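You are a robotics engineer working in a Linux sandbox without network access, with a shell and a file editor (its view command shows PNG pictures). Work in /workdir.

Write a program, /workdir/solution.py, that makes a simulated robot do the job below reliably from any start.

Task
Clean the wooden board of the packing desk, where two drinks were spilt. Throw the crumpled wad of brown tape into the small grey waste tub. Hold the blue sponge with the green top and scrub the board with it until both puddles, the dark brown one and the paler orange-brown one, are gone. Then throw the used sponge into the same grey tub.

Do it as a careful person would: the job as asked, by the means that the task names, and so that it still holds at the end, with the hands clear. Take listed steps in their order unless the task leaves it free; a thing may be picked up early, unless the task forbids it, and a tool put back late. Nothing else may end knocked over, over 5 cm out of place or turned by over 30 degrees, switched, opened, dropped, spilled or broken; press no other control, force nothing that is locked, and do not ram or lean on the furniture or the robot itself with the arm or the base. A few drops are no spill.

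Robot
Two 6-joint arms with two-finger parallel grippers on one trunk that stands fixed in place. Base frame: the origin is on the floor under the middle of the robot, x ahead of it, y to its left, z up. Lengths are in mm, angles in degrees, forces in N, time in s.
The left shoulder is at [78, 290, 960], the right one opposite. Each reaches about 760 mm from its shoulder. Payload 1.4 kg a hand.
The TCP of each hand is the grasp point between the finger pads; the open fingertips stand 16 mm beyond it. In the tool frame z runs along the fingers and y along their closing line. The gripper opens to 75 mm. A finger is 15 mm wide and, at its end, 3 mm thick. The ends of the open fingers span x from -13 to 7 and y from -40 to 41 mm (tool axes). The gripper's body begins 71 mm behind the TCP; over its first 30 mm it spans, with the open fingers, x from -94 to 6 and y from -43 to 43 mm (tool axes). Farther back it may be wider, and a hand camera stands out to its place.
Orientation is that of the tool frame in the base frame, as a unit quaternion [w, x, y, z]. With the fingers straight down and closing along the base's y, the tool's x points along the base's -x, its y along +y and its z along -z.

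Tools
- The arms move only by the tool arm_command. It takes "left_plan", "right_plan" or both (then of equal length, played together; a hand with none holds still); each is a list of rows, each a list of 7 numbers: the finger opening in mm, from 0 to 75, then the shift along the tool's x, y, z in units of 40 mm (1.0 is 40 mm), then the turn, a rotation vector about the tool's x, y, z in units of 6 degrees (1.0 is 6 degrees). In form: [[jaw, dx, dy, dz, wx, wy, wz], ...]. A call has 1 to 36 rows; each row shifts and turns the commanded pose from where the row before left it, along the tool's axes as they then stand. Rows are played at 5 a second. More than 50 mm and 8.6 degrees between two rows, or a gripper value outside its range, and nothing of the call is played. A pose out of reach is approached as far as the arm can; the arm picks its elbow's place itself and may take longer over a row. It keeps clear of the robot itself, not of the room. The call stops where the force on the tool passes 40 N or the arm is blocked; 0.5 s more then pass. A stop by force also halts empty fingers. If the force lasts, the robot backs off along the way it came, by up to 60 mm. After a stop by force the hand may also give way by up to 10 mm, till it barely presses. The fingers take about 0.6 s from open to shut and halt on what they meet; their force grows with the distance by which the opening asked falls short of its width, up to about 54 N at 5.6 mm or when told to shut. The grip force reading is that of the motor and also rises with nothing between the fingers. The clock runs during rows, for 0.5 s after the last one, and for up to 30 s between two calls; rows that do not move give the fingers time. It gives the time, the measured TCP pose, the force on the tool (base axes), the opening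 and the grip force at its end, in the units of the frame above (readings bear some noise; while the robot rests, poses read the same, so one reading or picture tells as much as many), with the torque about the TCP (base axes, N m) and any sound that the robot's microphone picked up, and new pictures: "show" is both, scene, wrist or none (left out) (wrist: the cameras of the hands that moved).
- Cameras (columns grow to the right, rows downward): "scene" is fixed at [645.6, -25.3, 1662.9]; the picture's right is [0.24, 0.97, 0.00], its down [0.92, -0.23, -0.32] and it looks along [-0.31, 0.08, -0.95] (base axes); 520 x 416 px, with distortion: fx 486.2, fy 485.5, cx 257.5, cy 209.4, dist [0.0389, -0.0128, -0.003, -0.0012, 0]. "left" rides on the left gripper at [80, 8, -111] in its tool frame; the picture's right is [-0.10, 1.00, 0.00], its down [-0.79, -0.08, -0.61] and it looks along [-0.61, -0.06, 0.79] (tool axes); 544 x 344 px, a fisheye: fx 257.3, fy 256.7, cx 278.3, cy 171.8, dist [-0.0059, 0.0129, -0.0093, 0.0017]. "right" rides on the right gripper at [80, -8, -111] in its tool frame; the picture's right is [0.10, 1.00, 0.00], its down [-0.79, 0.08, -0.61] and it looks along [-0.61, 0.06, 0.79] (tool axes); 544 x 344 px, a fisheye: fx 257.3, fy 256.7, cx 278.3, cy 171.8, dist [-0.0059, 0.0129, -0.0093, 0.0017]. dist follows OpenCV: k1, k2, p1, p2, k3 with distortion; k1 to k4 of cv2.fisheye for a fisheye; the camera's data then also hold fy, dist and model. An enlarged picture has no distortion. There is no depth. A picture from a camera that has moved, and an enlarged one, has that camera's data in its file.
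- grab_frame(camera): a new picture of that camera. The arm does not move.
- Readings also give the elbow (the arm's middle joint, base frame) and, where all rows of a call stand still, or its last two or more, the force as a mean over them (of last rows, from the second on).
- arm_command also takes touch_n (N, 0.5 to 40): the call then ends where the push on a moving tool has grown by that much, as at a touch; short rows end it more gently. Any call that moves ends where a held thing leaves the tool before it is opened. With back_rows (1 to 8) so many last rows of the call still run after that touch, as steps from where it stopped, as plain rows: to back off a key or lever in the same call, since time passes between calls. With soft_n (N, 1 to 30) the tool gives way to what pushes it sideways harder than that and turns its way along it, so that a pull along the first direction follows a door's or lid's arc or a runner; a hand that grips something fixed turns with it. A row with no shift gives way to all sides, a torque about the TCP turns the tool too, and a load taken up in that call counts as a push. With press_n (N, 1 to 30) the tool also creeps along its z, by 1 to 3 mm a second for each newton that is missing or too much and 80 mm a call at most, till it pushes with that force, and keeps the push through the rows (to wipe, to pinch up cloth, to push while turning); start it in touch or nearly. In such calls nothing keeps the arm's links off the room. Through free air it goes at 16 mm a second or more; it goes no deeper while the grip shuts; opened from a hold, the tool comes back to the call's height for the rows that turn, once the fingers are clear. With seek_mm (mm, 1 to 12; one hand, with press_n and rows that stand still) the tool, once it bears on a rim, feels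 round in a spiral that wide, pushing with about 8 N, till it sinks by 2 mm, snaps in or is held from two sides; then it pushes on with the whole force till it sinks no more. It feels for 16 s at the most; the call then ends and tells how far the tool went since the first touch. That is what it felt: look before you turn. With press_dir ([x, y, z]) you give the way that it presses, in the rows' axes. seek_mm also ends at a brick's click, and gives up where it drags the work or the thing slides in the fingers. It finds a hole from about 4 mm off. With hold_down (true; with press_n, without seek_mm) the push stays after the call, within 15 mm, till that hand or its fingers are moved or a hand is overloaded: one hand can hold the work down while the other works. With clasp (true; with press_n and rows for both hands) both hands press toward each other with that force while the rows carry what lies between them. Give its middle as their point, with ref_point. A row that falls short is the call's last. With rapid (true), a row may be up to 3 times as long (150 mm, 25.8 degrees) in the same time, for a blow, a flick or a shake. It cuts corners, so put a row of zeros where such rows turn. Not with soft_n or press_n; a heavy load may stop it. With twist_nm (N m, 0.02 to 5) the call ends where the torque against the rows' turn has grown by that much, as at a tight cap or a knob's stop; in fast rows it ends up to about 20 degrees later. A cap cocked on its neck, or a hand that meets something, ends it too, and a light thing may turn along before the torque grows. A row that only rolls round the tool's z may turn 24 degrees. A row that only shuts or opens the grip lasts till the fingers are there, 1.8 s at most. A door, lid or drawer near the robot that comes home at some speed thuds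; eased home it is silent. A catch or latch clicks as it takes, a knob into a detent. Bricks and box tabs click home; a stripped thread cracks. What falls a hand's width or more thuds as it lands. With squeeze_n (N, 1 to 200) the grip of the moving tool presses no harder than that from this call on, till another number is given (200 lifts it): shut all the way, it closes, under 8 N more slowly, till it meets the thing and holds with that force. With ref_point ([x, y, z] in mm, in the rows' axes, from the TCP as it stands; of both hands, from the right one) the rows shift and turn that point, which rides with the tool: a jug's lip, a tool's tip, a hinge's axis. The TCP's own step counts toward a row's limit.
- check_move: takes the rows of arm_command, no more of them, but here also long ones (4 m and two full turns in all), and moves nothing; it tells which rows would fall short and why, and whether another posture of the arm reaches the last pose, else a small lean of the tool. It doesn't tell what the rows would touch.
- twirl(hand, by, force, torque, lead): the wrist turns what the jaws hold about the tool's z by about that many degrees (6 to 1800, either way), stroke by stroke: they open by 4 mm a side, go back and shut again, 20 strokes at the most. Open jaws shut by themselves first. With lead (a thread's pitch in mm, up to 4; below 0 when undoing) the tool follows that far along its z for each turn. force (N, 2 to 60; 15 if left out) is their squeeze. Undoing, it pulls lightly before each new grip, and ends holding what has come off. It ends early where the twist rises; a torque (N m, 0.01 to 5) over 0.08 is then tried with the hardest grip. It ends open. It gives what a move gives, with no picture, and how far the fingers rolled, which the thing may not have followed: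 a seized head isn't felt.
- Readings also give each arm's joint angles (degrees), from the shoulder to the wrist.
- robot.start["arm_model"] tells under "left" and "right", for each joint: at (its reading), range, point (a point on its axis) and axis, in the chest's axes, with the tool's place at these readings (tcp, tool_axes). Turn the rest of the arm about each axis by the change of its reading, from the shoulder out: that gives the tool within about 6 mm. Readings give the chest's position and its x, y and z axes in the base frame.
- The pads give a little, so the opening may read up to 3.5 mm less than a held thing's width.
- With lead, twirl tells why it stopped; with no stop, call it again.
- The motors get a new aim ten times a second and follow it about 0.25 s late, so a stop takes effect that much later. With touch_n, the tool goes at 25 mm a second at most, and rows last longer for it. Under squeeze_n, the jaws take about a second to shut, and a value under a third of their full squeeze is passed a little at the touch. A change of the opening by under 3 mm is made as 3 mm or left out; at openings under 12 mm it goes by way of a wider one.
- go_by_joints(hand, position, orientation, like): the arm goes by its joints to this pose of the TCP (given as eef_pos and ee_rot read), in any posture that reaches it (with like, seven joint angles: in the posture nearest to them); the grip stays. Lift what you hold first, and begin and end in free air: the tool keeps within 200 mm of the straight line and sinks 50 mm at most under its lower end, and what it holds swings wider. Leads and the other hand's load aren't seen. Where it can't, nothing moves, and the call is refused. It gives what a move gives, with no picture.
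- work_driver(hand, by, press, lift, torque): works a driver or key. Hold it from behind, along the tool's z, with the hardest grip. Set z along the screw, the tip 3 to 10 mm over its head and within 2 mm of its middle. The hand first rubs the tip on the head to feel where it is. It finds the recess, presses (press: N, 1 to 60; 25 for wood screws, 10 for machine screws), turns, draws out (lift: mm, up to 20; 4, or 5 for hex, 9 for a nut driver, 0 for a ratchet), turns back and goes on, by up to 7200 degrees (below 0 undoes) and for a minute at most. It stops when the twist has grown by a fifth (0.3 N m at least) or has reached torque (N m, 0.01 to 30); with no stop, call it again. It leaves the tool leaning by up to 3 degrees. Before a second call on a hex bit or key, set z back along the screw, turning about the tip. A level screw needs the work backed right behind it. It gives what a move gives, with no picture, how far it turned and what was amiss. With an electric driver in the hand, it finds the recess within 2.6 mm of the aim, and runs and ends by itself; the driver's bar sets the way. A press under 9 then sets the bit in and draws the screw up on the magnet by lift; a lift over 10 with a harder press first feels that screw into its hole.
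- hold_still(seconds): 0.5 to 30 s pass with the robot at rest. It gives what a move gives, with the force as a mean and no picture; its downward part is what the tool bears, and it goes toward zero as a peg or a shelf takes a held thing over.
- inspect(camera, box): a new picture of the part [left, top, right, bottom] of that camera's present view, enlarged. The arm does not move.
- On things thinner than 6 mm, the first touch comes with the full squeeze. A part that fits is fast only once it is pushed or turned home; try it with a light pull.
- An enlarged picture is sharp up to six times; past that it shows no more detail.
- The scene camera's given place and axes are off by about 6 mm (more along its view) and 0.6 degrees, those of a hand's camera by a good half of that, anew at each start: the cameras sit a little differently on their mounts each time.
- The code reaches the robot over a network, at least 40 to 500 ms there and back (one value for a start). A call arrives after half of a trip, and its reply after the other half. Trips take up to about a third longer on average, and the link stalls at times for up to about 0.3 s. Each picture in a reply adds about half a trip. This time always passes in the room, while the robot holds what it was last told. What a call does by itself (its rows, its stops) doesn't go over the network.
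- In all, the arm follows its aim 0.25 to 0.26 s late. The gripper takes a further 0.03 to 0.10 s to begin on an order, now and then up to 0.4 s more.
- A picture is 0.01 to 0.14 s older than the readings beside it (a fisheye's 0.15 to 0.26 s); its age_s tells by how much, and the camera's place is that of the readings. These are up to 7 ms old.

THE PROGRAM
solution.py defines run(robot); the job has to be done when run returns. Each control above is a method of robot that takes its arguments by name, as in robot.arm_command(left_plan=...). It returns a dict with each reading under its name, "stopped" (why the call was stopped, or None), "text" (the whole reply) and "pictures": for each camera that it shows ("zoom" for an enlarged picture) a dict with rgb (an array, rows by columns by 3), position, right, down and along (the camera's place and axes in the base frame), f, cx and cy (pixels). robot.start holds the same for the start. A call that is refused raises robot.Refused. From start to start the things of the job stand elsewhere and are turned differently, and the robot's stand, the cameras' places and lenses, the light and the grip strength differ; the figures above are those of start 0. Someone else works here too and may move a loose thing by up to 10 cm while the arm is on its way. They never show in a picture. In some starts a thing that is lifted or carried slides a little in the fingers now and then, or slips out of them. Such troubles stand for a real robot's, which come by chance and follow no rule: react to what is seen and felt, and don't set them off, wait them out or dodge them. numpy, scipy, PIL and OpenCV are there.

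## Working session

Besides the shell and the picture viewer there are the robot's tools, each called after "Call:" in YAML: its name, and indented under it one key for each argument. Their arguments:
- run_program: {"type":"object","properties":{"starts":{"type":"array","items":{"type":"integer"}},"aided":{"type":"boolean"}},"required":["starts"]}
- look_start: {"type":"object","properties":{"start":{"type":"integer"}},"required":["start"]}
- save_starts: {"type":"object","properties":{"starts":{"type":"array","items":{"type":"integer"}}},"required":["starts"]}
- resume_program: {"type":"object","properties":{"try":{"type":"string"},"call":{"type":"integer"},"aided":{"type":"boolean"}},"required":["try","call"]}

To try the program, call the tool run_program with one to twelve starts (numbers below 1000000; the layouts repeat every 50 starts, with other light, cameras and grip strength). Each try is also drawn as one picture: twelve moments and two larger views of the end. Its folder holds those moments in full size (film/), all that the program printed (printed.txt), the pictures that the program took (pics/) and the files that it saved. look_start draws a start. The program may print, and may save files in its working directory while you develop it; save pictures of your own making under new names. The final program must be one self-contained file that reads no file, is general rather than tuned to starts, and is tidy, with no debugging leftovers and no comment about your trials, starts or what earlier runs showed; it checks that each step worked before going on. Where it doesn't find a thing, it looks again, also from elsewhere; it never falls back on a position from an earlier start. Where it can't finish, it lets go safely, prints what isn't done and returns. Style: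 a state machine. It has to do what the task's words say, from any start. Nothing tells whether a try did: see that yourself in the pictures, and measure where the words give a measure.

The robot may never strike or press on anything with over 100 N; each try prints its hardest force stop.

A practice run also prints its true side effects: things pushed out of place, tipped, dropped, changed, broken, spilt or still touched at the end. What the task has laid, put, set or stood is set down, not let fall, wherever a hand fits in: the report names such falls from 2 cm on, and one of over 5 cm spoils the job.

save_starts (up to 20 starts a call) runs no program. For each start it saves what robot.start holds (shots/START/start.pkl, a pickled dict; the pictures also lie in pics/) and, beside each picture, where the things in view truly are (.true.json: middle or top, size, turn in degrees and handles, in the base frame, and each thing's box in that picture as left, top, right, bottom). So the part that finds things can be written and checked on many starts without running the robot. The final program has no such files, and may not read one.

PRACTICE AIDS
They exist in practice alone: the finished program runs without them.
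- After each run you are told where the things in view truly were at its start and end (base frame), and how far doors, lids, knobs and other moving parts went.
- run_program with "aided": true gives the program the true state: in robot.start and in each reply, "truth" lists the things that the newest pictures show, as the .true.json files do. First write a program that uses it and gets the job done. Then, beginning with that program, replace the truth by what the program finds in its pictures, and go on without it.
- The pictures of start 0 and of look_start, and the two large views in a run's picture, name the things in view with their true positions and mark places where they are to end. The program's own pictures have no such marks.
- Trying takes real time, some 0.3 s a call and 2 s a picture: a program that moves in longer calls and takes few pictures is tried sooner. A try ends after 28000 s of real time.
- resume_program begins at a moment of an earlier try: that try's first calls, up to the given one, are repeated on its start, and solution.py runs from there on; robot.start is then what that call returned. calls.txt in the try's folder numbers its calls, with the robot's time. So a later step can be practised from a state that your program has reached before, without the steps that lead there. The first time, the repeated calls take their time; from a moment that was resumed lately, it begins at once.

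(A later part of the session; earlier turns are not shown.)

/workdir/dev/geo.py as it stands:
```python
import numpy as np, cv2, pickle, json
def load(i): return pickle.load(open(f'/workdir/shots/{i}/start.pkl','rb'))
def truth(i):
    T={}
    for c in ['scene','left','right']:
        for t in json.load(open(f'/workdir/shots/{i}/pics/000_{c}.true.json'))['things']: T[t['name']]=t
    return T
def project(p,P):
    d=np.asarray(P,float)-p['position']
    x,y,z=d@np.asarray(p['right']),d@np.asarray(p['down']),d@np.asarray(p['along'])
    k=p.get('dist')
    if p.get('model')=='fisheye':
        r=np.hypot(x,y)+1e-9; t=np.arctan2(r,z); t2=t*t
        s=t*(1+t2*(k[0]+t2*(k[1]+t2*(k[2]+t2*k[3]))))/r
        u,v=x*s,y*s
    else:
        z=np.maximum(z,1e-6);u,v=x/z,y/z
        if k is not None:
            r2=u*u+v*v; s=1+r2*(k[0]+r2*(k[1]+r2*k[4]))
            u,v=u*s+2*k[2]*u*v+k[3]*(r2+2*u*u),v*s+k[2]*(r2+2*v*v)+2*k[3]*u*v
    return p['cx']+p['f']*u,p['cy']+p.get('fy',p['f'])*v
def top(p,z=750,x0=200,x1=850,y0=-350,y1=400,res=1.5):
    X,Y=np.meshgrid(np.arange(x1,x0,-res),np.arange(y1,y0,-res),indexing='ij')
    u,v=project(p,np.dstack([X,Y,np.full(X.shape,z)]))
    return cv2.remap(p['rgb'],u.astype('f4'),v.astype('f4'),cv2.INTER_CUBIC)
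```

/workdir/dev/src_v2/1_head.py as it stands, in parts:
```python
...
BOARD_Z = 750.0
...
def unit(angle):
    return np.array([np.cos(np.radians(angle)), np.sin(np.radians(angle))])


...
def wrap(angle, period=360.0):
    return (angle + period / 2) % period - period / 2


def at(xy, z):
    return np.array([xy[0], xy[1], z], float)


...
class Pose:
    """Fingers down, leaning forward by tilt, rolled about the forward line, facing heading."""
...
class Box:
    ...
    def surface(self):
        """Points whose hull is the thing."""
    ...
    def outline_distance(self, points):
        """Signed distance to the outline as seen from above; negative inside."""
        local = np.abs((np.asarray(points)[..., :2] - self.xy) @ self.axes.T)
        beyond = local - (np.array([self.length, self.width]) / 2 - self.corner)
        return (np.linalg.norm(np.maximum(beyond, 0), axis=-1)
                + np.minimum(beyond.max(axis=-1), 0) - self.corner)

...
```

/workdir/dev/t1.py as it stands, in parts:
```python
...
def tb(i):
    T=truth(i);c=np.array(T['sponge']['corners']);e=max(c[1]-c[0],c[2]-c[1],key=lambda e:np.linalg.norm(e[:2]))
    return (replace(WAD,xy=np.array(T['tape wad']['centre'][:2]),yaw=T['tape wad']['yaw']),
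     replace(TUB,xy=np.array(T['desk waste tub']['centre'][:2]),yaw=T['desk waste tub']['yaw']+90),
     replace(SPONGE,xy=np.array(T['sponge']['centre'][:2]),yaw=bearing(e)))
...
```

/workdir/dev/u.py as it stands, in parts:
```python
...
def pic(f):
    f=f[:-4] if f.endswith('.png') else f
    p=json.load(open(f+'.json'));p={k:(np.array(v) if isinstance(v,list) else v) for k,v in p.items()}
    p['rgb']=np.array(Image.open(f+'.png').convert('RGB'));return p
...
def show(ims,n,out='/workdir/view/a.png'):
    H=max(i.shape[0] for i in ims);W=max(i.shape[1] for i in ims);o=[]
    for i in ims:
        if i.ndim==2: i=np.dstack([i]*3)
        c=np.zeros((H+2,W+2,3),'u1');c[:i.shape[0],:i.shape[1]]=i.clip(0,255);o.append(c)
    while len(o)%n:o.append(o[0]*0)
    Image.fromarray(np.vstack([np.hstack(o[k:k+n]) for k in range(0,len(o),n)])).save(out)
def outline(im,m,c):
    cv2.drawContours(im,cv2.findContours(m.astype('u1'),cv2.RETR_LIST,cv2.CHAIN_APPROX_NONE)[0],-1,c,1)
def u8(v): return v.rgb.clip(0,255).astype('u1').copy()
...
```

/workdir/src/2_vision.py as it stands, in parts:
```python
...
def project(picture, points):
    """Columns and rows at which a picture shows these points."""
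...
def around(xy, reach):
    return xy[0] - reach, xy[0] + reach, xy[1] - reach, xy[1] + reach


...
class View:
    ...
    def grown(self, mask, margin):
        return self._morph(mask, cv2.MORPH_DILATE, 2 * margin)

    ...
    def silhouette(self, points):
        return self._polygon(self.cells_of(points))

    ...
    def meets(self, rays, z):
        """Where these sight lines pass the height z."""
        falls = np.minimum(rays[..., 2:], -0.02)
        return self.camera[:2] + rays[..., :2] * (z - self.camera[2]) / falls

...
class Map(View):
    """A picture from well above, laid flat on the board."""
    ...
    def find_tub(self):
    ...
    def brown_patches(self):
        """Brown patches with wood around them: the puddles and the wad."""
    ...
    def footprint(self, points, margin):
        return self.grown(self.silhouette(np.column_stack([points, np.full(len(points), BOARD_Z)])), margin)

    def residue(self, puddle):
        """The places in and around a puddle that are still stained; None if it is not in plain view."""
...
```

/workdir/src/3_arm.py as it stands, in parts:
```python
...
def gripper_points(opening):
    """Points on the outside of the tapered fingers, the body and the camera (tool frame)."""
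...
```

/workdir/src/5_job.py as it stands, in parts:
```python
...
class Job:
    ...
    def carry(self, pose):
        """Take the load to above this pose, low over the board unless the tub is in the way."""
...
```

View /workdir/view/a.png

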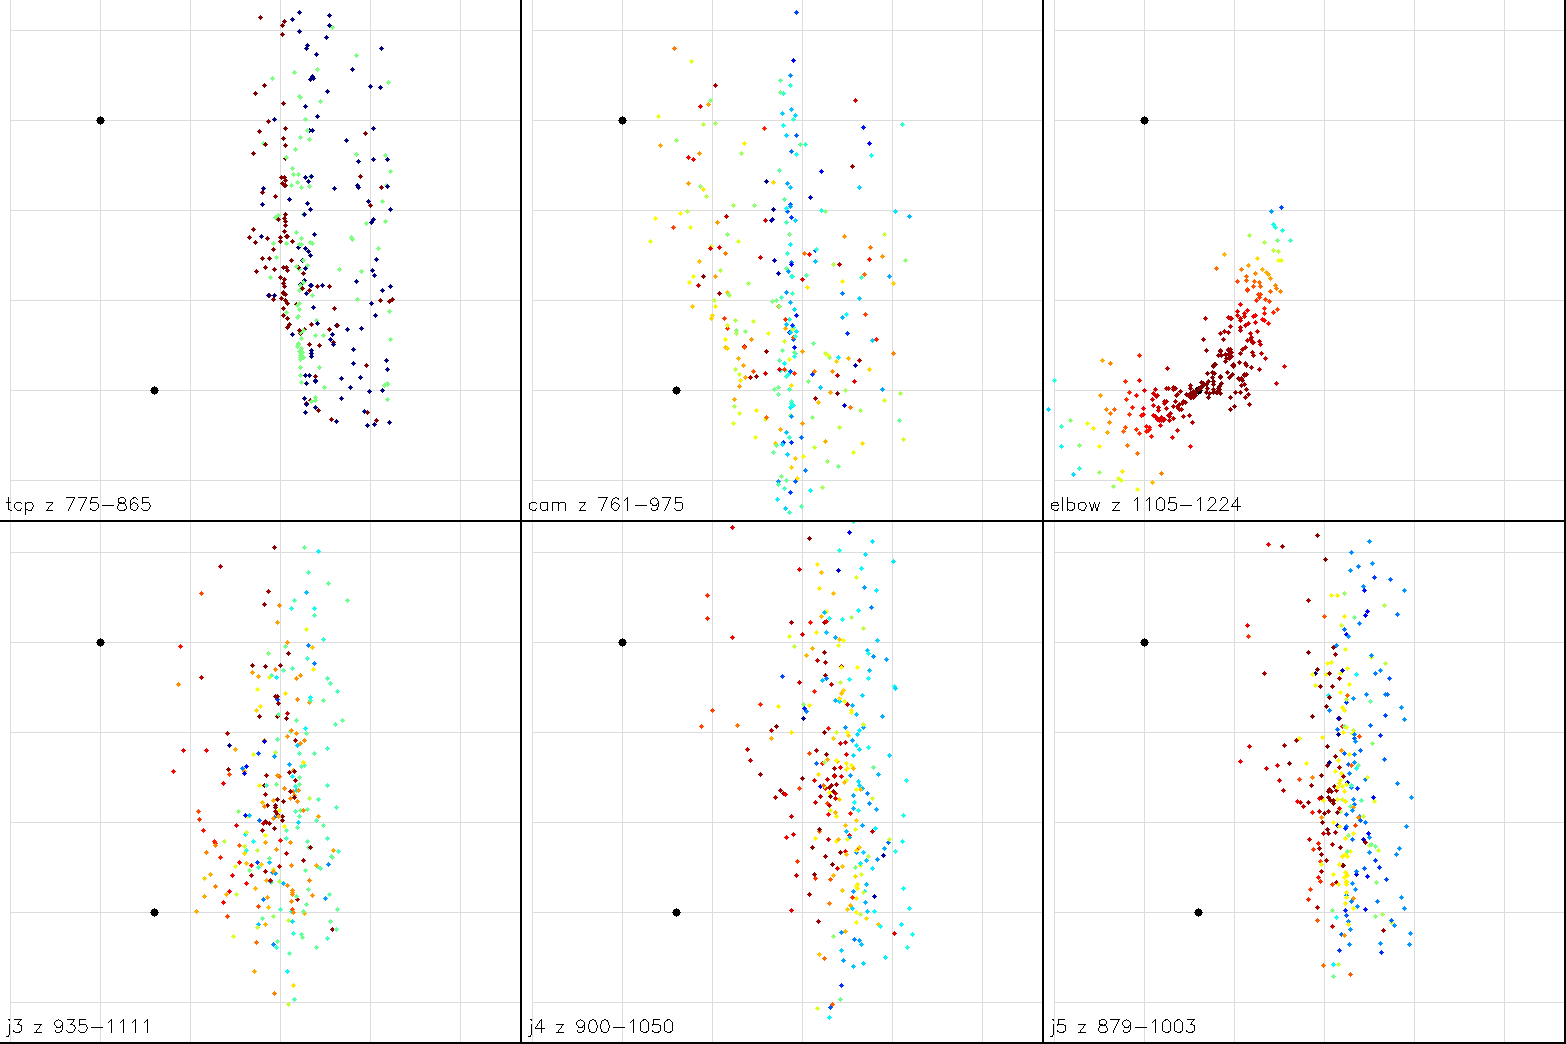

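```bash
cd /workdir && cat > dev/t10b.py <<'EOF'
exec(open('/workdir/dev/u.py').read())
import pickle
B=pickle.load(open('/workdir/dev/B.pkl','rb')); base=np.array([60.,-300])
poses=[Pose(at(base+r*unit(b),z),h,t) for h,t,z,b,r in B]
pts=np.array([[80.,0,-111],[0,0,0],[-44,0,-131]])
X=np.array([p.carry(pts)[:,0] for p in poses]); Z=np.array([p.carry(pts)[:,2] for p in poses])
for a,b,c in [(195,240,235),(195,245,240),(197,245,225),(200,245,230),(197,240,0),(197,250,0)]:
    m=(X-[a,b,c]).min(1); print(a,b,c,np.percentile(m,[0,10,50,90,97,100]))
m=(X-[197,245,225]).min(1)
for k in np.argsort(-m)[:8]: print(poses[k],X[k],Z[k])
EOF
python3 dev/t10b.py; cat dev/t3.py; cat dev/t1.py
```

```text
195 240 235 [-162.91  -95.28  -20.66   -5.6    -0.97   15.13]
195 245 240 [-162.91  -95.28  -24.59   -6.54   -1.74   10.13]
197 245 225 [-164.91  -97.28  -23.57   -8.18   -3.56   20.01]
200 245 230 [-167.91 -100.28  -25.34  -10.5    -5.97   15.77]
197 240 0 [-164.91  -97.28  -21.01   -5.69   -2.27   28.62]
197 250 0 [-164.91  -97.28  -27.17   -8.23   -3.65   18.62]
Pose(position=array([ 268.62, -287.47,  775.  ]), heading=123.40765558785716, tilt=0.4840864749034779, roll=0.0) [313.19 268.62 245.01] [885.32 775.   906.37]
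Pose(position=array([ 262.64, -228.17,  775.  ]), heading=121.78827774472722, tilt=5.160746163660157, roll=0.0) [309.88 262.64 245.77] [878.35 775.   909.43]
Pose(position=array([260.07, -76.46, 775.  ]), heading=124.27333960348392, tilt=9.200386445524826, roll=0.0) [314.54 260.07 247.41] [871.78 775.   911.35]
Pose(position=array([ 258.81, -238.87,  775.  ]), heading=114.18290436991603, tilt=0.011400096440610241, roll=0.0) [291.59 258.81 240.8 ] [885.98 775.   906.01]
Pose(position=array([ 256.15, -243.94,  775.  ]), heading=119.86129771865237, tilt=13.552165705039464, roll=0.0) [307.82 256.15 250.13] [864.16 775.   912.66]
Pose(position=array([251.39,  91.74, 775.  ]), heading=122.1994568161106, tilt=20.504559012368116, roll=0.0) [312.04 251.39 253.89] [850.94 775.   913.11]
Pose(position=array([300.37,  37.08, 775.  ]), heading=-37.81362529954974, tilt=42.77961785627524, roll=0.0) [194.42 300.37 255.59] [802.14 775.   901.03]
Pose(position=array([ 315.95, -295.06,  820.  ]), heading=-26.14959197896859, tilt=46.18741358198486, roll=0.0) [194.34 315.95 258.44] [839.12 820.   942.44]
from t1 import *
for i in range(40):
    t0=time.time()
    r=Rb();r.start=load(i);A={s:Arm(r,s) for s in ('left','right')}
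    wad,tub,sp=tb(i); v=Map(r.start['pictures']['scene'])
    o=f'{i} '
    gs=[(plan_wad_grip(A[s],wad,[tub,sp]),s) for s in A]
    g,s=min(((g,s) for g,s in gs if g),key=lambda x:x[0][0])
    o+=f'{s[0]}:{g[0]:.0f} '
    arm=A['right']
    g=arm.model.cheapest([(c,with_reserve(arm,p),(c,p)) for c,p in sponge_grips(arm,sp,[tub],[45]) if c<40])
    if g: o+=f'direct {g[0]:.0f} turn {g[1].heading-arm.radial(sp.xy):.0f}'
    else:
        h=plan_handover(A['left'],arm,v,sp,tub,45)
        o+=f'hand {h[0].angles} cr{crowding(h[0].carry(gripper_points(75)),[tub]):.0f} -> {h[1].xy} {h[1].heading:.0f}' if h else 'NO HANDOVER'
    grip=sponge_grip(sp,sp.yaw,45);arm.load=grip.in_tool(sp.surface())
    d=plan_drop(arm,tub,45)
    op=replace(tub,length=122,width=92)
    o+=f' | drop r{arm.distance(tub.xy):.0f} rel{wrap(tub.yaw-arm.radial(tub.xy),180):.0f} {d.angles-[arm.radial(tub.xy),0,0]} z{d.z:.0f} m{-op.outline_distance(d.carry(arm.load)).max():.0f}' if d else ' nodrop'
    print(o,f'{time.time()-t0:.1f}s')
from geo import load,truth
exec(open('/workdir/dev/u.py').read())
np.set_printoptions(precision=0,suppress=True)
class Rb: pass
def tb(i):
    T=truth(i);c=np.array(T['sponge']['corners']);e=max(c[1]-c[0],c[2]-c[1],key=lambda e:np.linalg.norm(e[:2]))
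    return (replace(WAD,xy=np.array(T['tape wad']['centre'][:2]),yaw=T['tape wad']['yaw']),
     replace(TUB,xy=np.array(T['desk waste tub']['centre'][:2]),yaw=T['desk waste tub']['yaw']+90),
     replace(SPONGE,xy=np.array(T['sponge']['centre'][:2]),yaw=bearing(e)))
def d(a,b): return f'{a.xy-b.xy} {wrap(a.yaw-b.yaw,180):.0f}' if a else 'NONE'
if __name__=='__main__':
  for i in range(40):
    t0=time.time()
    v=Map(load(i)['pictures']['scene']);wad,tub,sp=tb(i)
    ps=v.brown_patches(); w=v.wad_among(ps)
    o=f'{i} tub {d(v.find_tub(),tub)} sp {d(v.find_sponge(),sp)} wad {d(w,wad)}'
    for p in ps:
        r=np.linalg.norm(p.points-[60,-300],axis=1)
        if p.area>1700 or np.linalg.norm(p.xy-wad.xy)>35: o+=f' | r{r.mean():.0f}/{r.max():.0f} a{p.area:.0f} s{p.strength:.2f} t{tub.outline_distance(p.points).min():.0f}'
    print(o)
```

```bash
cd /workdir && cut -c1-300 runs/018_start6/log.txt | head -40; ls runs/018_start6/pics | grep png | head -30 | tr '\n' ' '
```

```text
#0 t0 p0 STATE survey 
#3 t6 p1 survey Box([640.2   3.1] yaw -44 foot 750.0) Box([437.7 223.8] yaw 48 foot 750.0) Box([ 538.9 -136.1] yaw -10 foot 750.0) <[413.2  24.1] [ 639.5 -164. ]> |r [ 269.4 -440.8  999.4] [-29.9  11.8   0.2] w75.1 F[ 1.9 -2.7  1.7]
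#3 t6 p1 STATE take_wad 
#5 t12 p2 wad seen Box([ 549.7 -143.4] yaw -9 foot 750.0) Pose([ 538.9 -136.1  767.5] [-9.1 25.   0. ]) 56.01 |r [ 509.6 -135.   867.6] [-9.  24.6 -0. ] w56.0 F[-5.5 -3.2  0.4] T:wad[ 554. -142.  760.]
#7 t15 p3 wad seen Box([ 548.6 -142.5] yaw -9 foot 750.0) |r [ 551.  -142.4  815.8] [-9.4 25.4  0.1] w56.0 F[0.2 1.8 1.2] T:wad[ 554. -142.  760.]
   td [ 549.9 -142.4  771. ] 7.82 8.32 [-2.8 -0.9  3.4]
   td [ 549.9 -141.7  767.4] 12.72 8.32 [1.1 0.8 4. ]
   td [ 549.8 -141.7  767.1] 16.02 8.32 [-3.1 -0.5  5.7]
#13 t21 p4 wad at touch Box([ 541.2 -139.2] yaw -15 foot 749.6) |r [ 549.8 -141.7  767.1] [-9.3 25.5  0.1] w56.0 F[-1.6 -1.4  5.1] T:wad[ 554. -142.  760.]
#15 t26 p4 gripped |r [ 548.  -143.8  767.1] [-8.9 25.1 -0.3] w24.9 F[0.4 0.7 0.2] T:wad[ 554. -145.  760.]
#15 t26 p4 STATE bin_wad 
#15 t26 p4 drop Pose([639.2  -1.7 844.3] [27.3 55.   0. ]) |r [ 548.  -143.8  767.1] [-8.9 25.1 -0.3] w24.9 F[0.4 0.7 0.2] T:wad[ 554. -145.  760.]
#19 t33 p5 TUB MOVED |r [641.2  -0.5 847. ] [26.7 55.5  0.2] w24.6 F[-1.5 -0.8  2.4] T:wad[650.  -1. 845.] T:tub[652.  -3. 780.]
#22 t37 p6 STATE bin_wad 
#22 t37 p6 drop Pose([639.2  -1.9 844.3] [27.2 55.   0. ]) |r [415.7  24.8 861.5] [42.8 24.7  0.1] w24.6 F[ 7.4  5.9 -0.1] T:wad[420.  28. 853.]
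#26 t44 p7 TUB MOVED |r [640.8   0.3 848. ] [27.6 55.2 -0.1] w24.6 F[3.5 1.7 1.1] T:wad[648.   3. 846.] T:tub[652.  -3. 780.]
#29 t48 p8 STATE bin_wad 
#29 t48 p8 drop Pose([639.2  -1.8 844.3] [27.2 55.   0. ]) |r [414.6  24.6 860.1] [42.8 24.8  0.1] w24.6 F[ 4.2  3.5 -0.5] T:wad[418.  28. 852.]
#33 t54 p9 TUB MOVED |r [639.9   0.  849.4] [27.5 55.2 -0.1] w24.6 F[-1.9  0.5  1.8] T:wad[647.   3. 847.] T:tub[652.  -3. 780.]
#36 t59 p10 STATE bin_wad 
#36 t59 p10 drop Pose([639.2  -1.8 844.3] [27.2 55.   0. ]) |r [414.2  24.  861.1] [42.5 24.7  0.1] w24.6 F[5.5 5.2 0.6] T:wad[418.  27. 852.]
#40 t65 p11 TUB MOVED |r [641.2   1.8 850.2] [27.7 55.3 -0. ] w24.6 F[-2.2 -0.2  1.5] T:wad[648.   5. 848.] T:tub[652.  -3. 780.]
#43 t70 p12 STATE bin_wad 
#43 t70 p12 drop Pose([639.2  -1.8 844.3] [27.2 55.   0. ]) |r [415.9  25.4 863. ] [42.7 25.1  0. ] w24.6 F[ 7.8  5.6 -0.3] T:wad[419.  29. 854.]
#46 t75 p13 TUB MOVED |r [641.3   0.2 852.4] [27.5 55.6  0. ] w24.6 F[-0.6  1.   2.2] T:wad[648.   3. 850.] T:tub[652.  -3. 780.]
#49 t80 p14 STATE bin_wad 
#49 t80 p14 drop Pose([639.1  -1.9 844.3] [27.2 55.   0. ]) |r [413.9  23.5 861.2] [42.6 24.5  0.1] w24.6 F[-0.9 -0.2 -0.9] T:wad[417.  28. 853.]
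#53 t86 p15 TUB MOVED |r [641.2   0.4 849. ] [27.6 55.4  0. ] w24.6 F[-2.5 -0.9  1.1] T:wad[648.   3. 847.] T:tub[652.  -3. 780.]
#56 t90 p16 STATE bin_wad 
#56 t90 p16 drop Pose([639.3  -1.9 844.3] [27.2 55.   0. ]) |r [414.1  25.3 862.2] [42.8 25.   0.1] w24.6 F[ 5.3  3.9 -1.3] T:wad[418.  29. 853.]
#59 t96 p17 TUB MOVED |r [640.5   1.1 850.5] [27.6 55.7  0. ] w24.6 F[-4.4 -2.2  2. ] T:wad[648.   4. 849.] T:tub[652.  -3. 780.]
#62 t100 p18 STATE bin_wad 
#62 t100 p18 drop Pose([639.1  -1.8 844.3] [27.2 55.   0. ]) |r [412.6  22.2 860.2] [42.6 24.2  0.1] w24.4 F[-3.6 -4.9 -1.4] T:wad[416.  26. 851.]
#66 t106 p19 TUB MOVED |r [640.9   0.4 852. ] [27.7 55.6 -0.1] w24.4 F[-5.8 -4.1  2.7] T:wad[648.   3. 850.] T:tub[652.  -3. 780.]
   td [ 548.8 -140.7  774.2] 10.40 10.50 [0.5 0.4 1.5]
   td [ 548.4 -141.3  767.8] 13.10 10.50 [-2.4 -0.9  3.9]
   td [ 548.7 -141.4  767.4] 19.10 10.50 [-1.7  0.3  5.4]
#75 t122 p20 put |r [ 548.7 -141.4  767.4] [-8.4 25.3 -0.1] w24.4 F[-1.7  0.3  5.4] T:wad[ 555. -142.  760.]
#81 t132 p21 end 4254 |r [ 269.9 -440.4  999.6] [-30.1  11.4  -0. ] w75.1 F[ 1.7 -0.2 -0.1] T:wad[ 554. -144.  760.] T:sponge[452. 213. 766.] T:tub[652.  -3. 780.]
#82 t132 p22 end 3821 |r [ 269.9 -440.4  999.6] [-30.1  11.4  -0. ] w75.1 F[ 1.7 -0.2 -0.1] T:wad[ 554. -144.  760.] T:sponge[452. 213. 766.] T:tub[652.  -3. 780.]
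000_left.png 000_right.png 000_scene.png 004_scene.png 006_right.png 009_right.png 016_right.png 024_scene.png 027_scene.png 032_scene.png 035_scene.png 040_scene.png 043_scene.png 048_scene.png 051_scene.png 054_scene.png 057_scene.png 062_scene.png 065_scene.png 068_scene.png 071_scene.png 076_scene.png 079_scene.png 094_zoom.png 095_zoom.png 
```

```bash
cd /workdir && cat > dev/t9.py <<'EOF'
exec(open('/workdir/dev/u.py').read())
d='/workdir/runs/018_start6/pics/'
a=Map(pic(d+'004_scene')); b=Map(pic(d+'024_scene')); tub=a.find_tub()
hand=Pose(np.array([641.2,-0.5,847]),26.7,55.5)
place=b.silhouette(tub.surface())
taken=a.wood&b.grey&~b.wood&b.grown(place,40)&~place
taken&=(b.xy-b.meets(hand.position-b.camera,BOARD_Z))@unit(hand.heading)>30
gone=place&b.wood&~a.wood
ims=[]
for v in (a,b):
    im=u8(v); outline(im,place,(255,0,0)); ims.append(im)
im=u8(b); im[taken]=(255,0,255); im[gone]=(0,255,0); ims.append(im)
show([cv2.resize(i[180:400,150:370],None,fx=2.3,fy=2.3) for i in ims],3)
EOF
python3 dev/t9.py
```

```text
(no output)
```

View /workdir/view/a.png

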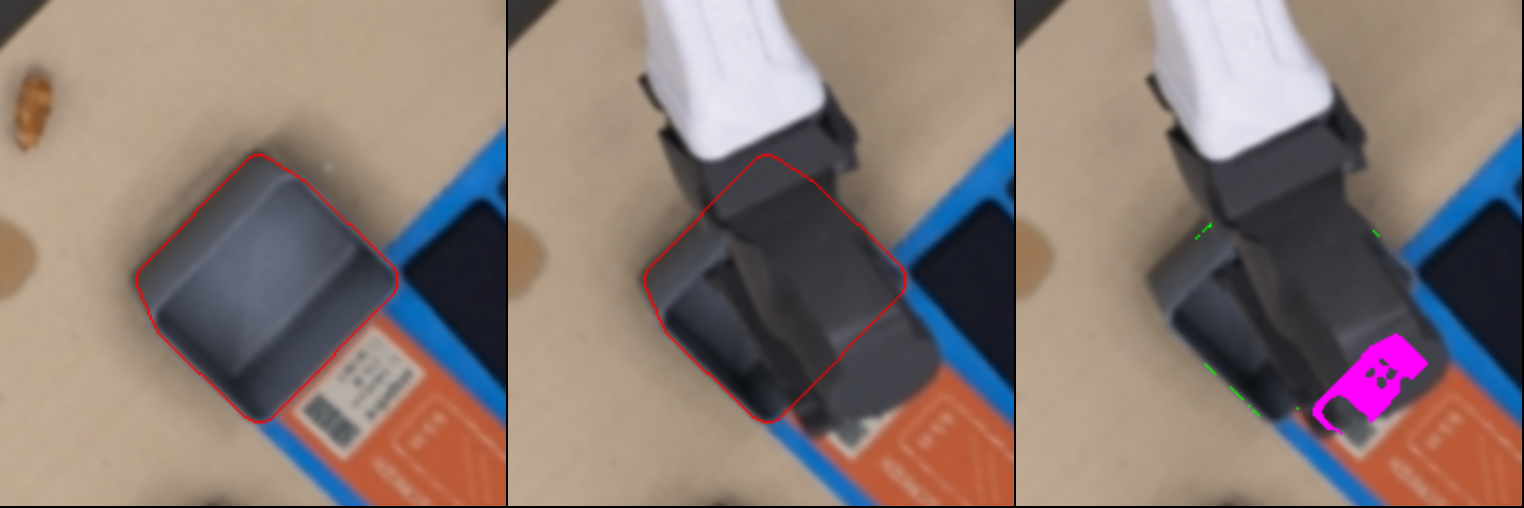

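```bash
cd /workdir && cat > dev/t9.py <<'EOF'
exec(open('/workdir/dev/u.py').read())
ims=[]
for f,hand in [('018_start6/pics/024_scene',Pose(np.array([641.2,-0.5,847]),26.7,55.5)),('018_start5/pics/027_scene',Pose(np.array([562.3,-24.6,843.3]),29.1,55.7))]:
    p=pic('/workdir/runs/'+f); im=cv2.resize(p['rgb'],None,fx=3,fy=3,interpolation=cv2.INTER_CUBIC)
    u,v=project(p,hand.carry(gripper_points(25)))
    for a,b in zip(u,v): cv2.circle(im,(int(a*3+1),int(b*3+1)),2,(255,0,0),-1)
    u,v=project(p,hand.position[None]); cv2.circle(im,(int(u[0]*3),int(v[0]*3)),4,(0,255,0),-1)
    ims.append(im[500:1248,400:1150])
show(ims,2)
EOF
python3 dev/t9.py
```

```text
(no output)
```

View /workdir/view/a.png

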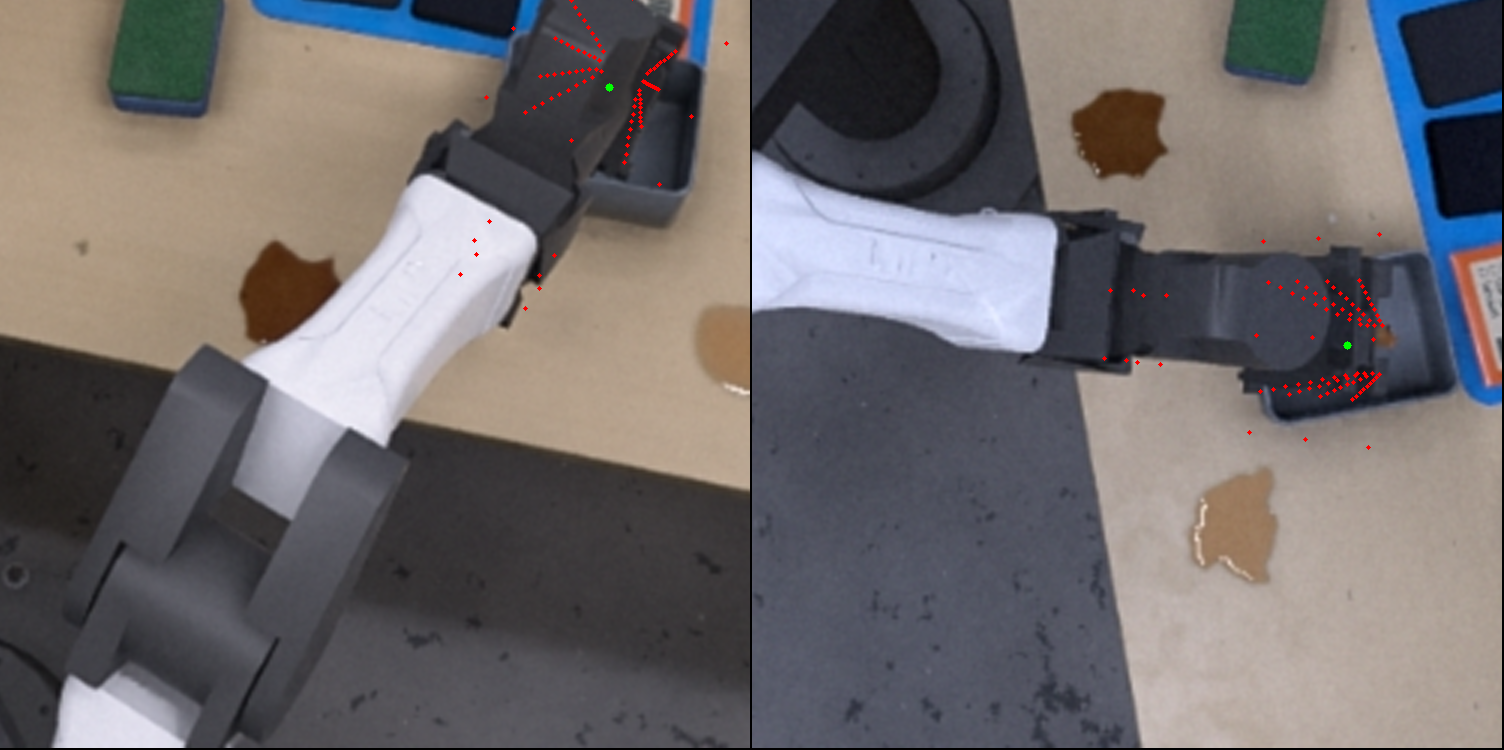

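```bash
cd /workdir/dev && cat > t9.py <<'EOF'
from t1 import *
for i in range(40):
    p=load(i)['pictures']['scene']; wad,tub,sp=tb(i)
    print(i,np.array(p['position']),'tub',tub.xy,'sp',sp.xy,f'{wrap(sp.yaw,180):.0f}','wad',wad.xy,f'd{tub.outline_distance(wad.surface()).min():.0f}')
EOF
python3 t9.py
```

```text
0 [ 646.  -25. 1663.] tub [542. -17.] sp [402. 207.] -19 wad [454. -75.] d25
1 [ 470.   73. 1682.] tub [550. -21.] sp [415. 148.] 84 wad [428. -73.] d44
2 [ 475.   36. 1680.] tub [546.  55.] sp [467. 169.] -21 wad [427.  -9.] d53
3 [ 629.    2. 1646.] tub [547.  78.] sp [436. 158.] -57 wad [403. -13.] d86
4 [ 551.  -73. 1697.] tub [658.  36.] sp [535. 200.] -40 wad [581. -93.] d71
5 [ 459. -126. 1686.] tub [570. -20.] sp [404. 152.] -66 wad [ 475. -103.] d47
6 [ 248. -330. 1781.] tub [652.  -3.] sp [452. 213.] 50 wad [ 554. -142.] d98
7 [ 487.  -23. 1782.] tub [543.  45.] sp [387. 218.] 49 wad [419. -34.] d56
8 [ 545.  202. 1678.] tub [622.  71.] sp [456. 262.] -9 wad [504.  59.] d22
9 [ 390. -247. 1635.] tub [621.  27.] sp [562. 154.] -84 wad [ 587. -118.] d54
10 [ 416. -121. 1784.] tub [542.  55.] sp [462. 187.] 88 wad [471. -29.] d36
11 [ 139. -226. 1748.] tub [595.  90.] sp [504. 210.] -78 wad [512. -11.] d43
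12 [ 470. -163. 1791.] tub [623.  21.] sp [447. 191.] 16 wad [481. -75.] d91
13 [ 562.   66. 1690.] tub [565.  59.] sp [346. 208.] -45 wad [463. -49.] d58
14 [ 446.  -71. 1694.] tub [622.  28.] sp [481. 142.] -64 wad [466. -29.] d80
15 [ 392.  -53. 1794.] tub [532.  18.] sp [370. 162.] -26 wad [ 500. -118.] d39
16 [ 510.  162. 1659.] tub [587.  36.] sp [462. 161.] -78 wad [476.   1.] d29
17 [ 660.   61. 2046.] tub [584.  61.] sp [357. 244.] -82 wad [457.  33.] d38
18 [ 610.   75. 1642.] tub [530. -27.] sp [418. 131.] 52 wad [401. -70.] d66
19 [ 643.  -51. 1714.] tub [648. -12.] sp [440. 181.] 40 wad [ 549. -145.] d91
20 [ 165. -336. 1742.] tub [622.   0.] sp [463. 136.] -48 wad [ 544. -109.] d58
21 [ 730. -124. 1948.] tub [485.  38.] sp [368. 172.] 31 wad [428.  96.] d16
22 [ 562.   86. 1669.] tub [587.  35.] sp [451. 194.] 25 wad [490.  10.] d17
23 [ 578. -444. 2062.] tub [555.  -9.] sp [363. 190.] 74 wad [ 482. -171.] d87
24 [ 635.  102. 1684.] tub [673.  13.] sp [591. 122.] 85 wad [559. -62.] d52
25 [ 520.  110. 2041.] tub [552.   0.] sp [364. 147.] -54 wad [507. -85.] d19
26 [ 596.   49. 1685.] tub [568.  21.] sp [371. 205.] 50 wad [456.   1.] d19
27 [ 331. -241. 2002.] tub [587.  36.] sp [485. 146.] -17 wad [490. -87.] d91
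28 [ 497. -122. 1675.] tub [596.  24.] sp [469. 160.] 27 wad [ 529. -103.] d52
29 [ 458.  -25. 1814.] tub [622.  54.] sp [445. 256.] 71 wad [489. -40.] d71
30 [ 657.  -15. 1680.] tub [593. -32.] sp [380. 151.] -46 wad [467. -98.] d69
31 [ 246. -143. 1776.] tub [658.  35.] sp [579. 138.] -48 wad [628. -66.] d20
32 [ 680.   51. 1648.] tub [614.  50.] sp [539. 174.] -24 wad [467.  14.] d54
33 [ 574.  222. 1644.] tub [544.   8.] sp [381. 162.] -40 wad [436. -98.] d59
34 [ 440. -158. 1673.] tub [587. -35.] sp [473.  87.] -9 wad [ 540. -159.] d46
35 [ 439. -315. 1742.] tub [552.  71.] sp [404. 246.] -64 wad [485.   6.] d19
36 [ 324. -271. 1655.] tub [673.  23.] sp [526. 151.] 55 wad [560. -61.] d66
37 [ 505.   36. 1712.] tub [598. -15.] sp [429. 172.] -69 wad [ 535. -111.] d27
38 [ 501.  -41. 1682.] tub [552.   0.] sp [453. 108.] -62 wad [469. -96.] d52
39 [ 446.  -49. 1704.] tub [577.  -8.] sp [414. 156.] 68 wad [463. -42.] d35
```

```bash
cd /workdir && grep -n -e residue -e "end " -e "STATE" runs/018_start3/log.txt | cut -c1-110 | tail -32; ls runs/018_start3/pics | grep zoom.png | tr '\n' ' '
```

```text
1:#0 t0 p0 STATE survey 
3:#3 t6 p1 STATE take_wad 
10:#14 t26 p4 STATE bin_wad 
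15:#23 t38 p8 STATE survey 
18:#27 t44 p10 STATE take_sponge 
19:#27 t44 p10 STATE pass_sponge 
26:#37 t69 p13 STATE recover 
27:#41 t76 p13 STATE survey 
30:#45 t83 p15 STATE take_sponge 
35:#55 t103 p18 STATE scrub 
47:#78 t164 p23 STATE scrub 
58:#100 t225 p28 STATE check_board 
59:#101 t225 p29 residue [345.7  83.2] 125 [377.4  87.2] |r [ 543.9 -106.2  812.3] [21.7 40.1  2.9] w26.7 F[-0
60:#104 t232 p30 residue [ 570.6 -106.5] 52 [ 636.1 -135.9] |r [407.7 203.4 882.5] [55.1 46.8  0.1] w26.7 F[-5
61:#104 t232 p30 STATE scrub 
72:#125 t283 p35 STATE scrub 
83:#147 t339 p40 STATE check_board 
84:#148 t339 p41 residue [345.7  83.2] 0  |r [ 606.1 -135.7  813. ] [16.5 39.9  3.1] w26.7 F[-1.7  0.4 -2.6] T
85:#151 t346 p42 residue [ 570.6 -106.5] 39 [ 634.8 -135.1] |r [407.6 201.7 881.5] [55.2 46.7  0.3] w26.7 F[-5
86:#151 t346 p42 STATE scrub 
96:#169 t398 p45 STATE check_board 
97:#170 t398 p46 residue [345.7  83.2] 0  |r [ 605.4 -136.4  815.2] [16.7 39.9  3. ] w26.7 F[ 0.1  0.4 -3.5] T
98:#173 t405 p47 residue [ 570.6 -106.5] 26 [ 646.  -141.9] |r [407.3 205.5 881.2] [55.4 47.1  0.2] w26.7 F[3.
99:#173 t405 p47 STATE scrub 
110:#195 t463 p52 STATE check_board 
111:#196 t463 p53 residue [345.7  83.2] 0  |r [ 627.7 -160.6  811.2] [65.  41.3  3.7] w26.7 F[ 0.2 -0.3 -3.1] 
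113:#199 t470 p54 residue [ 570.6 -106.5] 44 [ 634.9 -134.5] |r [405.2 206.1 875.8] [55.8 46.8  0.2] w26.7 F[-
114:#199 t470 p54 STATE bin_sponge 
120:#210 t481 p60 STATE survey 
123:#214 t485 p63 end 0 |r [ 268.6 -440.2  991.1] [-30.2  12.1  -0.2] w75.0 F[-1.   2.9 -1.7] T:wad[522.  56. 
124:#215 t485 p64 end 0 |r [ 268.6 -440.2  991.1] [-30.2  12.1  -0.2] w75.0 F[-1.   2.9 -1.7] T:wad[522.  56. 
024_zoom.png 027_zoom.png 033_zoom.png 057_zoom.png 074_zoom.png 078_zoom.png 104_zoom.png 107_zoom.png 126_zoom.png 129_zoom.png 133_zoom.png 137_zoom.png 159_zoom.png 162_zoom.png 179_zoom.png 183_zoom.png 187_zoom.png 204_zoom.png 207_zoom.png 211_zoom.png 215_zoom.png 231_zoom.png 235_zoom.png 239_zoom.png 242_zoom.png 245_zoom.png 249_zoom.png 250_zoom.png 251_zoom.png 
```

```bash
cd /workdir && cat > dev/t9.py <<'EOF'
exec(open('/workdir/dev/u.py').read())
d='/workdir/runs/018_start3/pics/'
v=Map(pic(d+'004_scene')); ps=[p for p in v.brown_patches() if p.area>1700]
ims=[]
for f,k in [('133',(345,83)),('137',(570,-106)),('187',(570,-106)),('215',(570,-106)),('239',(570,-106)),('251',(570,-106))]:
    P=min(ps,key=lambda p:np.linalg.norm(p.xy-k))
    m=Map(pic(d+f+'_zoom'),around(P.xy,110),1.0); r=m.residue(P.points); tint,zone,grain=m.dbg
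    a=u8(m); outline(a,m.footprint(P.points,1),(255,0,0))
    b=np.dstack([(128+tint*2500).clip(0,255)]*3).astype('u1').copy(); outline(b,zone,(0,0,255))
    c=np.round(r-m.origin).astype(int); b[c[:,0],c[:,1]]=(255,0,0)
    print(f,len(r),grain)
    ims.append(np.vstack([a,b]))
show([cv2.resize(i,None,fx=1.2,fy=1.2) for i in ims],6)
EOF
python3 dev/t9.py
```

```text
Traceback (most recent call last):
  File "/workdir/dev/t9.py", line 7, in <module>
    m=Map(pic(d+f+'_zoom'),around(P.xy,110),1.0); r=m.residue(P.points); tint,zone,grain=m.dbg
                                                                                         ^^^^^
AttributeError: 'Map' object has no attribute 'dbg'
```

View /workdir/view/a.png

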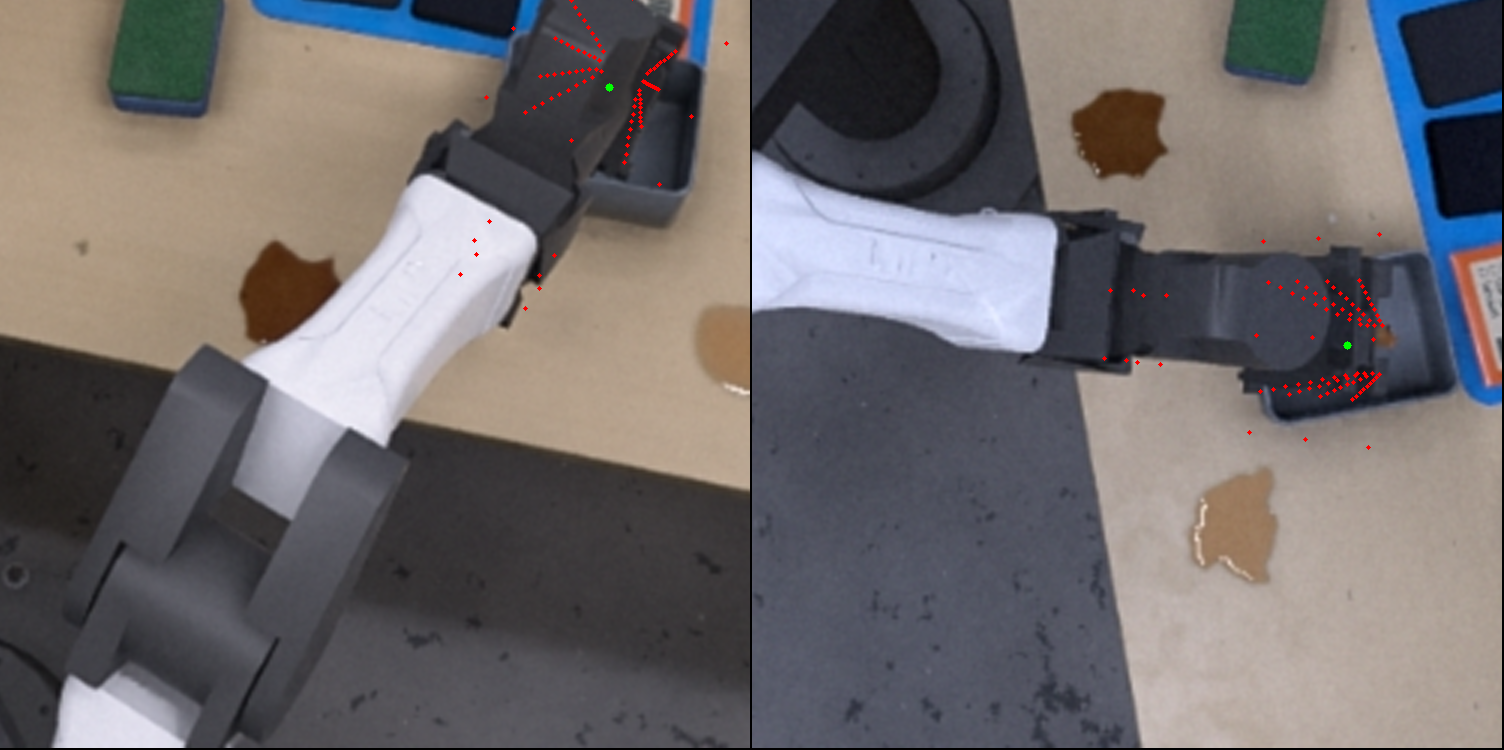

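```bash
cd /workdir && cat > dev/t9.py <<'EOF'
exec(open('/workdir/dev/u.py').read())
d='/workdir/runs/018_start3/pics/'
v=Map(pic(d+'004_scene')); ps=[p for p in v.brown_patches() if p.area>1700]
ims=[]
for f,k in [('129',(345,83)),('133',(570,-106)),('183',(345,83)),('187',(570,-106)),('211',(570,-106)),('239',(570,-106)),('250',(570,-106)),('251',(570,-106))]:
    P=min(ps,key=lambda p:np.linalg.norm(p.xy-k))
    m=Map(pic(d+f+'_zoom'),around(P.xy,110),1.0); r=m.residue(P.points)
    if r is None: print(f,None); continue
    tint,zone,grain=m.dbg
    a=u8(m); outline(a,m.footprint(P.points,1),(255,0,0))
    b=np.dstack([(128+tint*2500).clip(0,255)]*3).astype('u1').copy(); outline(b,zone,(0,0,255))
    c=np.round(r-m.origin).astype(int); b[c[:,0],c[:,1]]=(255,0,0)
    print(f,len(r),grain)
    ims.append(np.vstack([a,b]))
show([cv2.resize(i,None,fx=1.1,fy=1.1) for i in ims],7)
EOF
python3 dev/t9.py
```

```text
129 None
133 None
183 None
187 None
211 None
239 None
250 None
251 0 0.006642405
```

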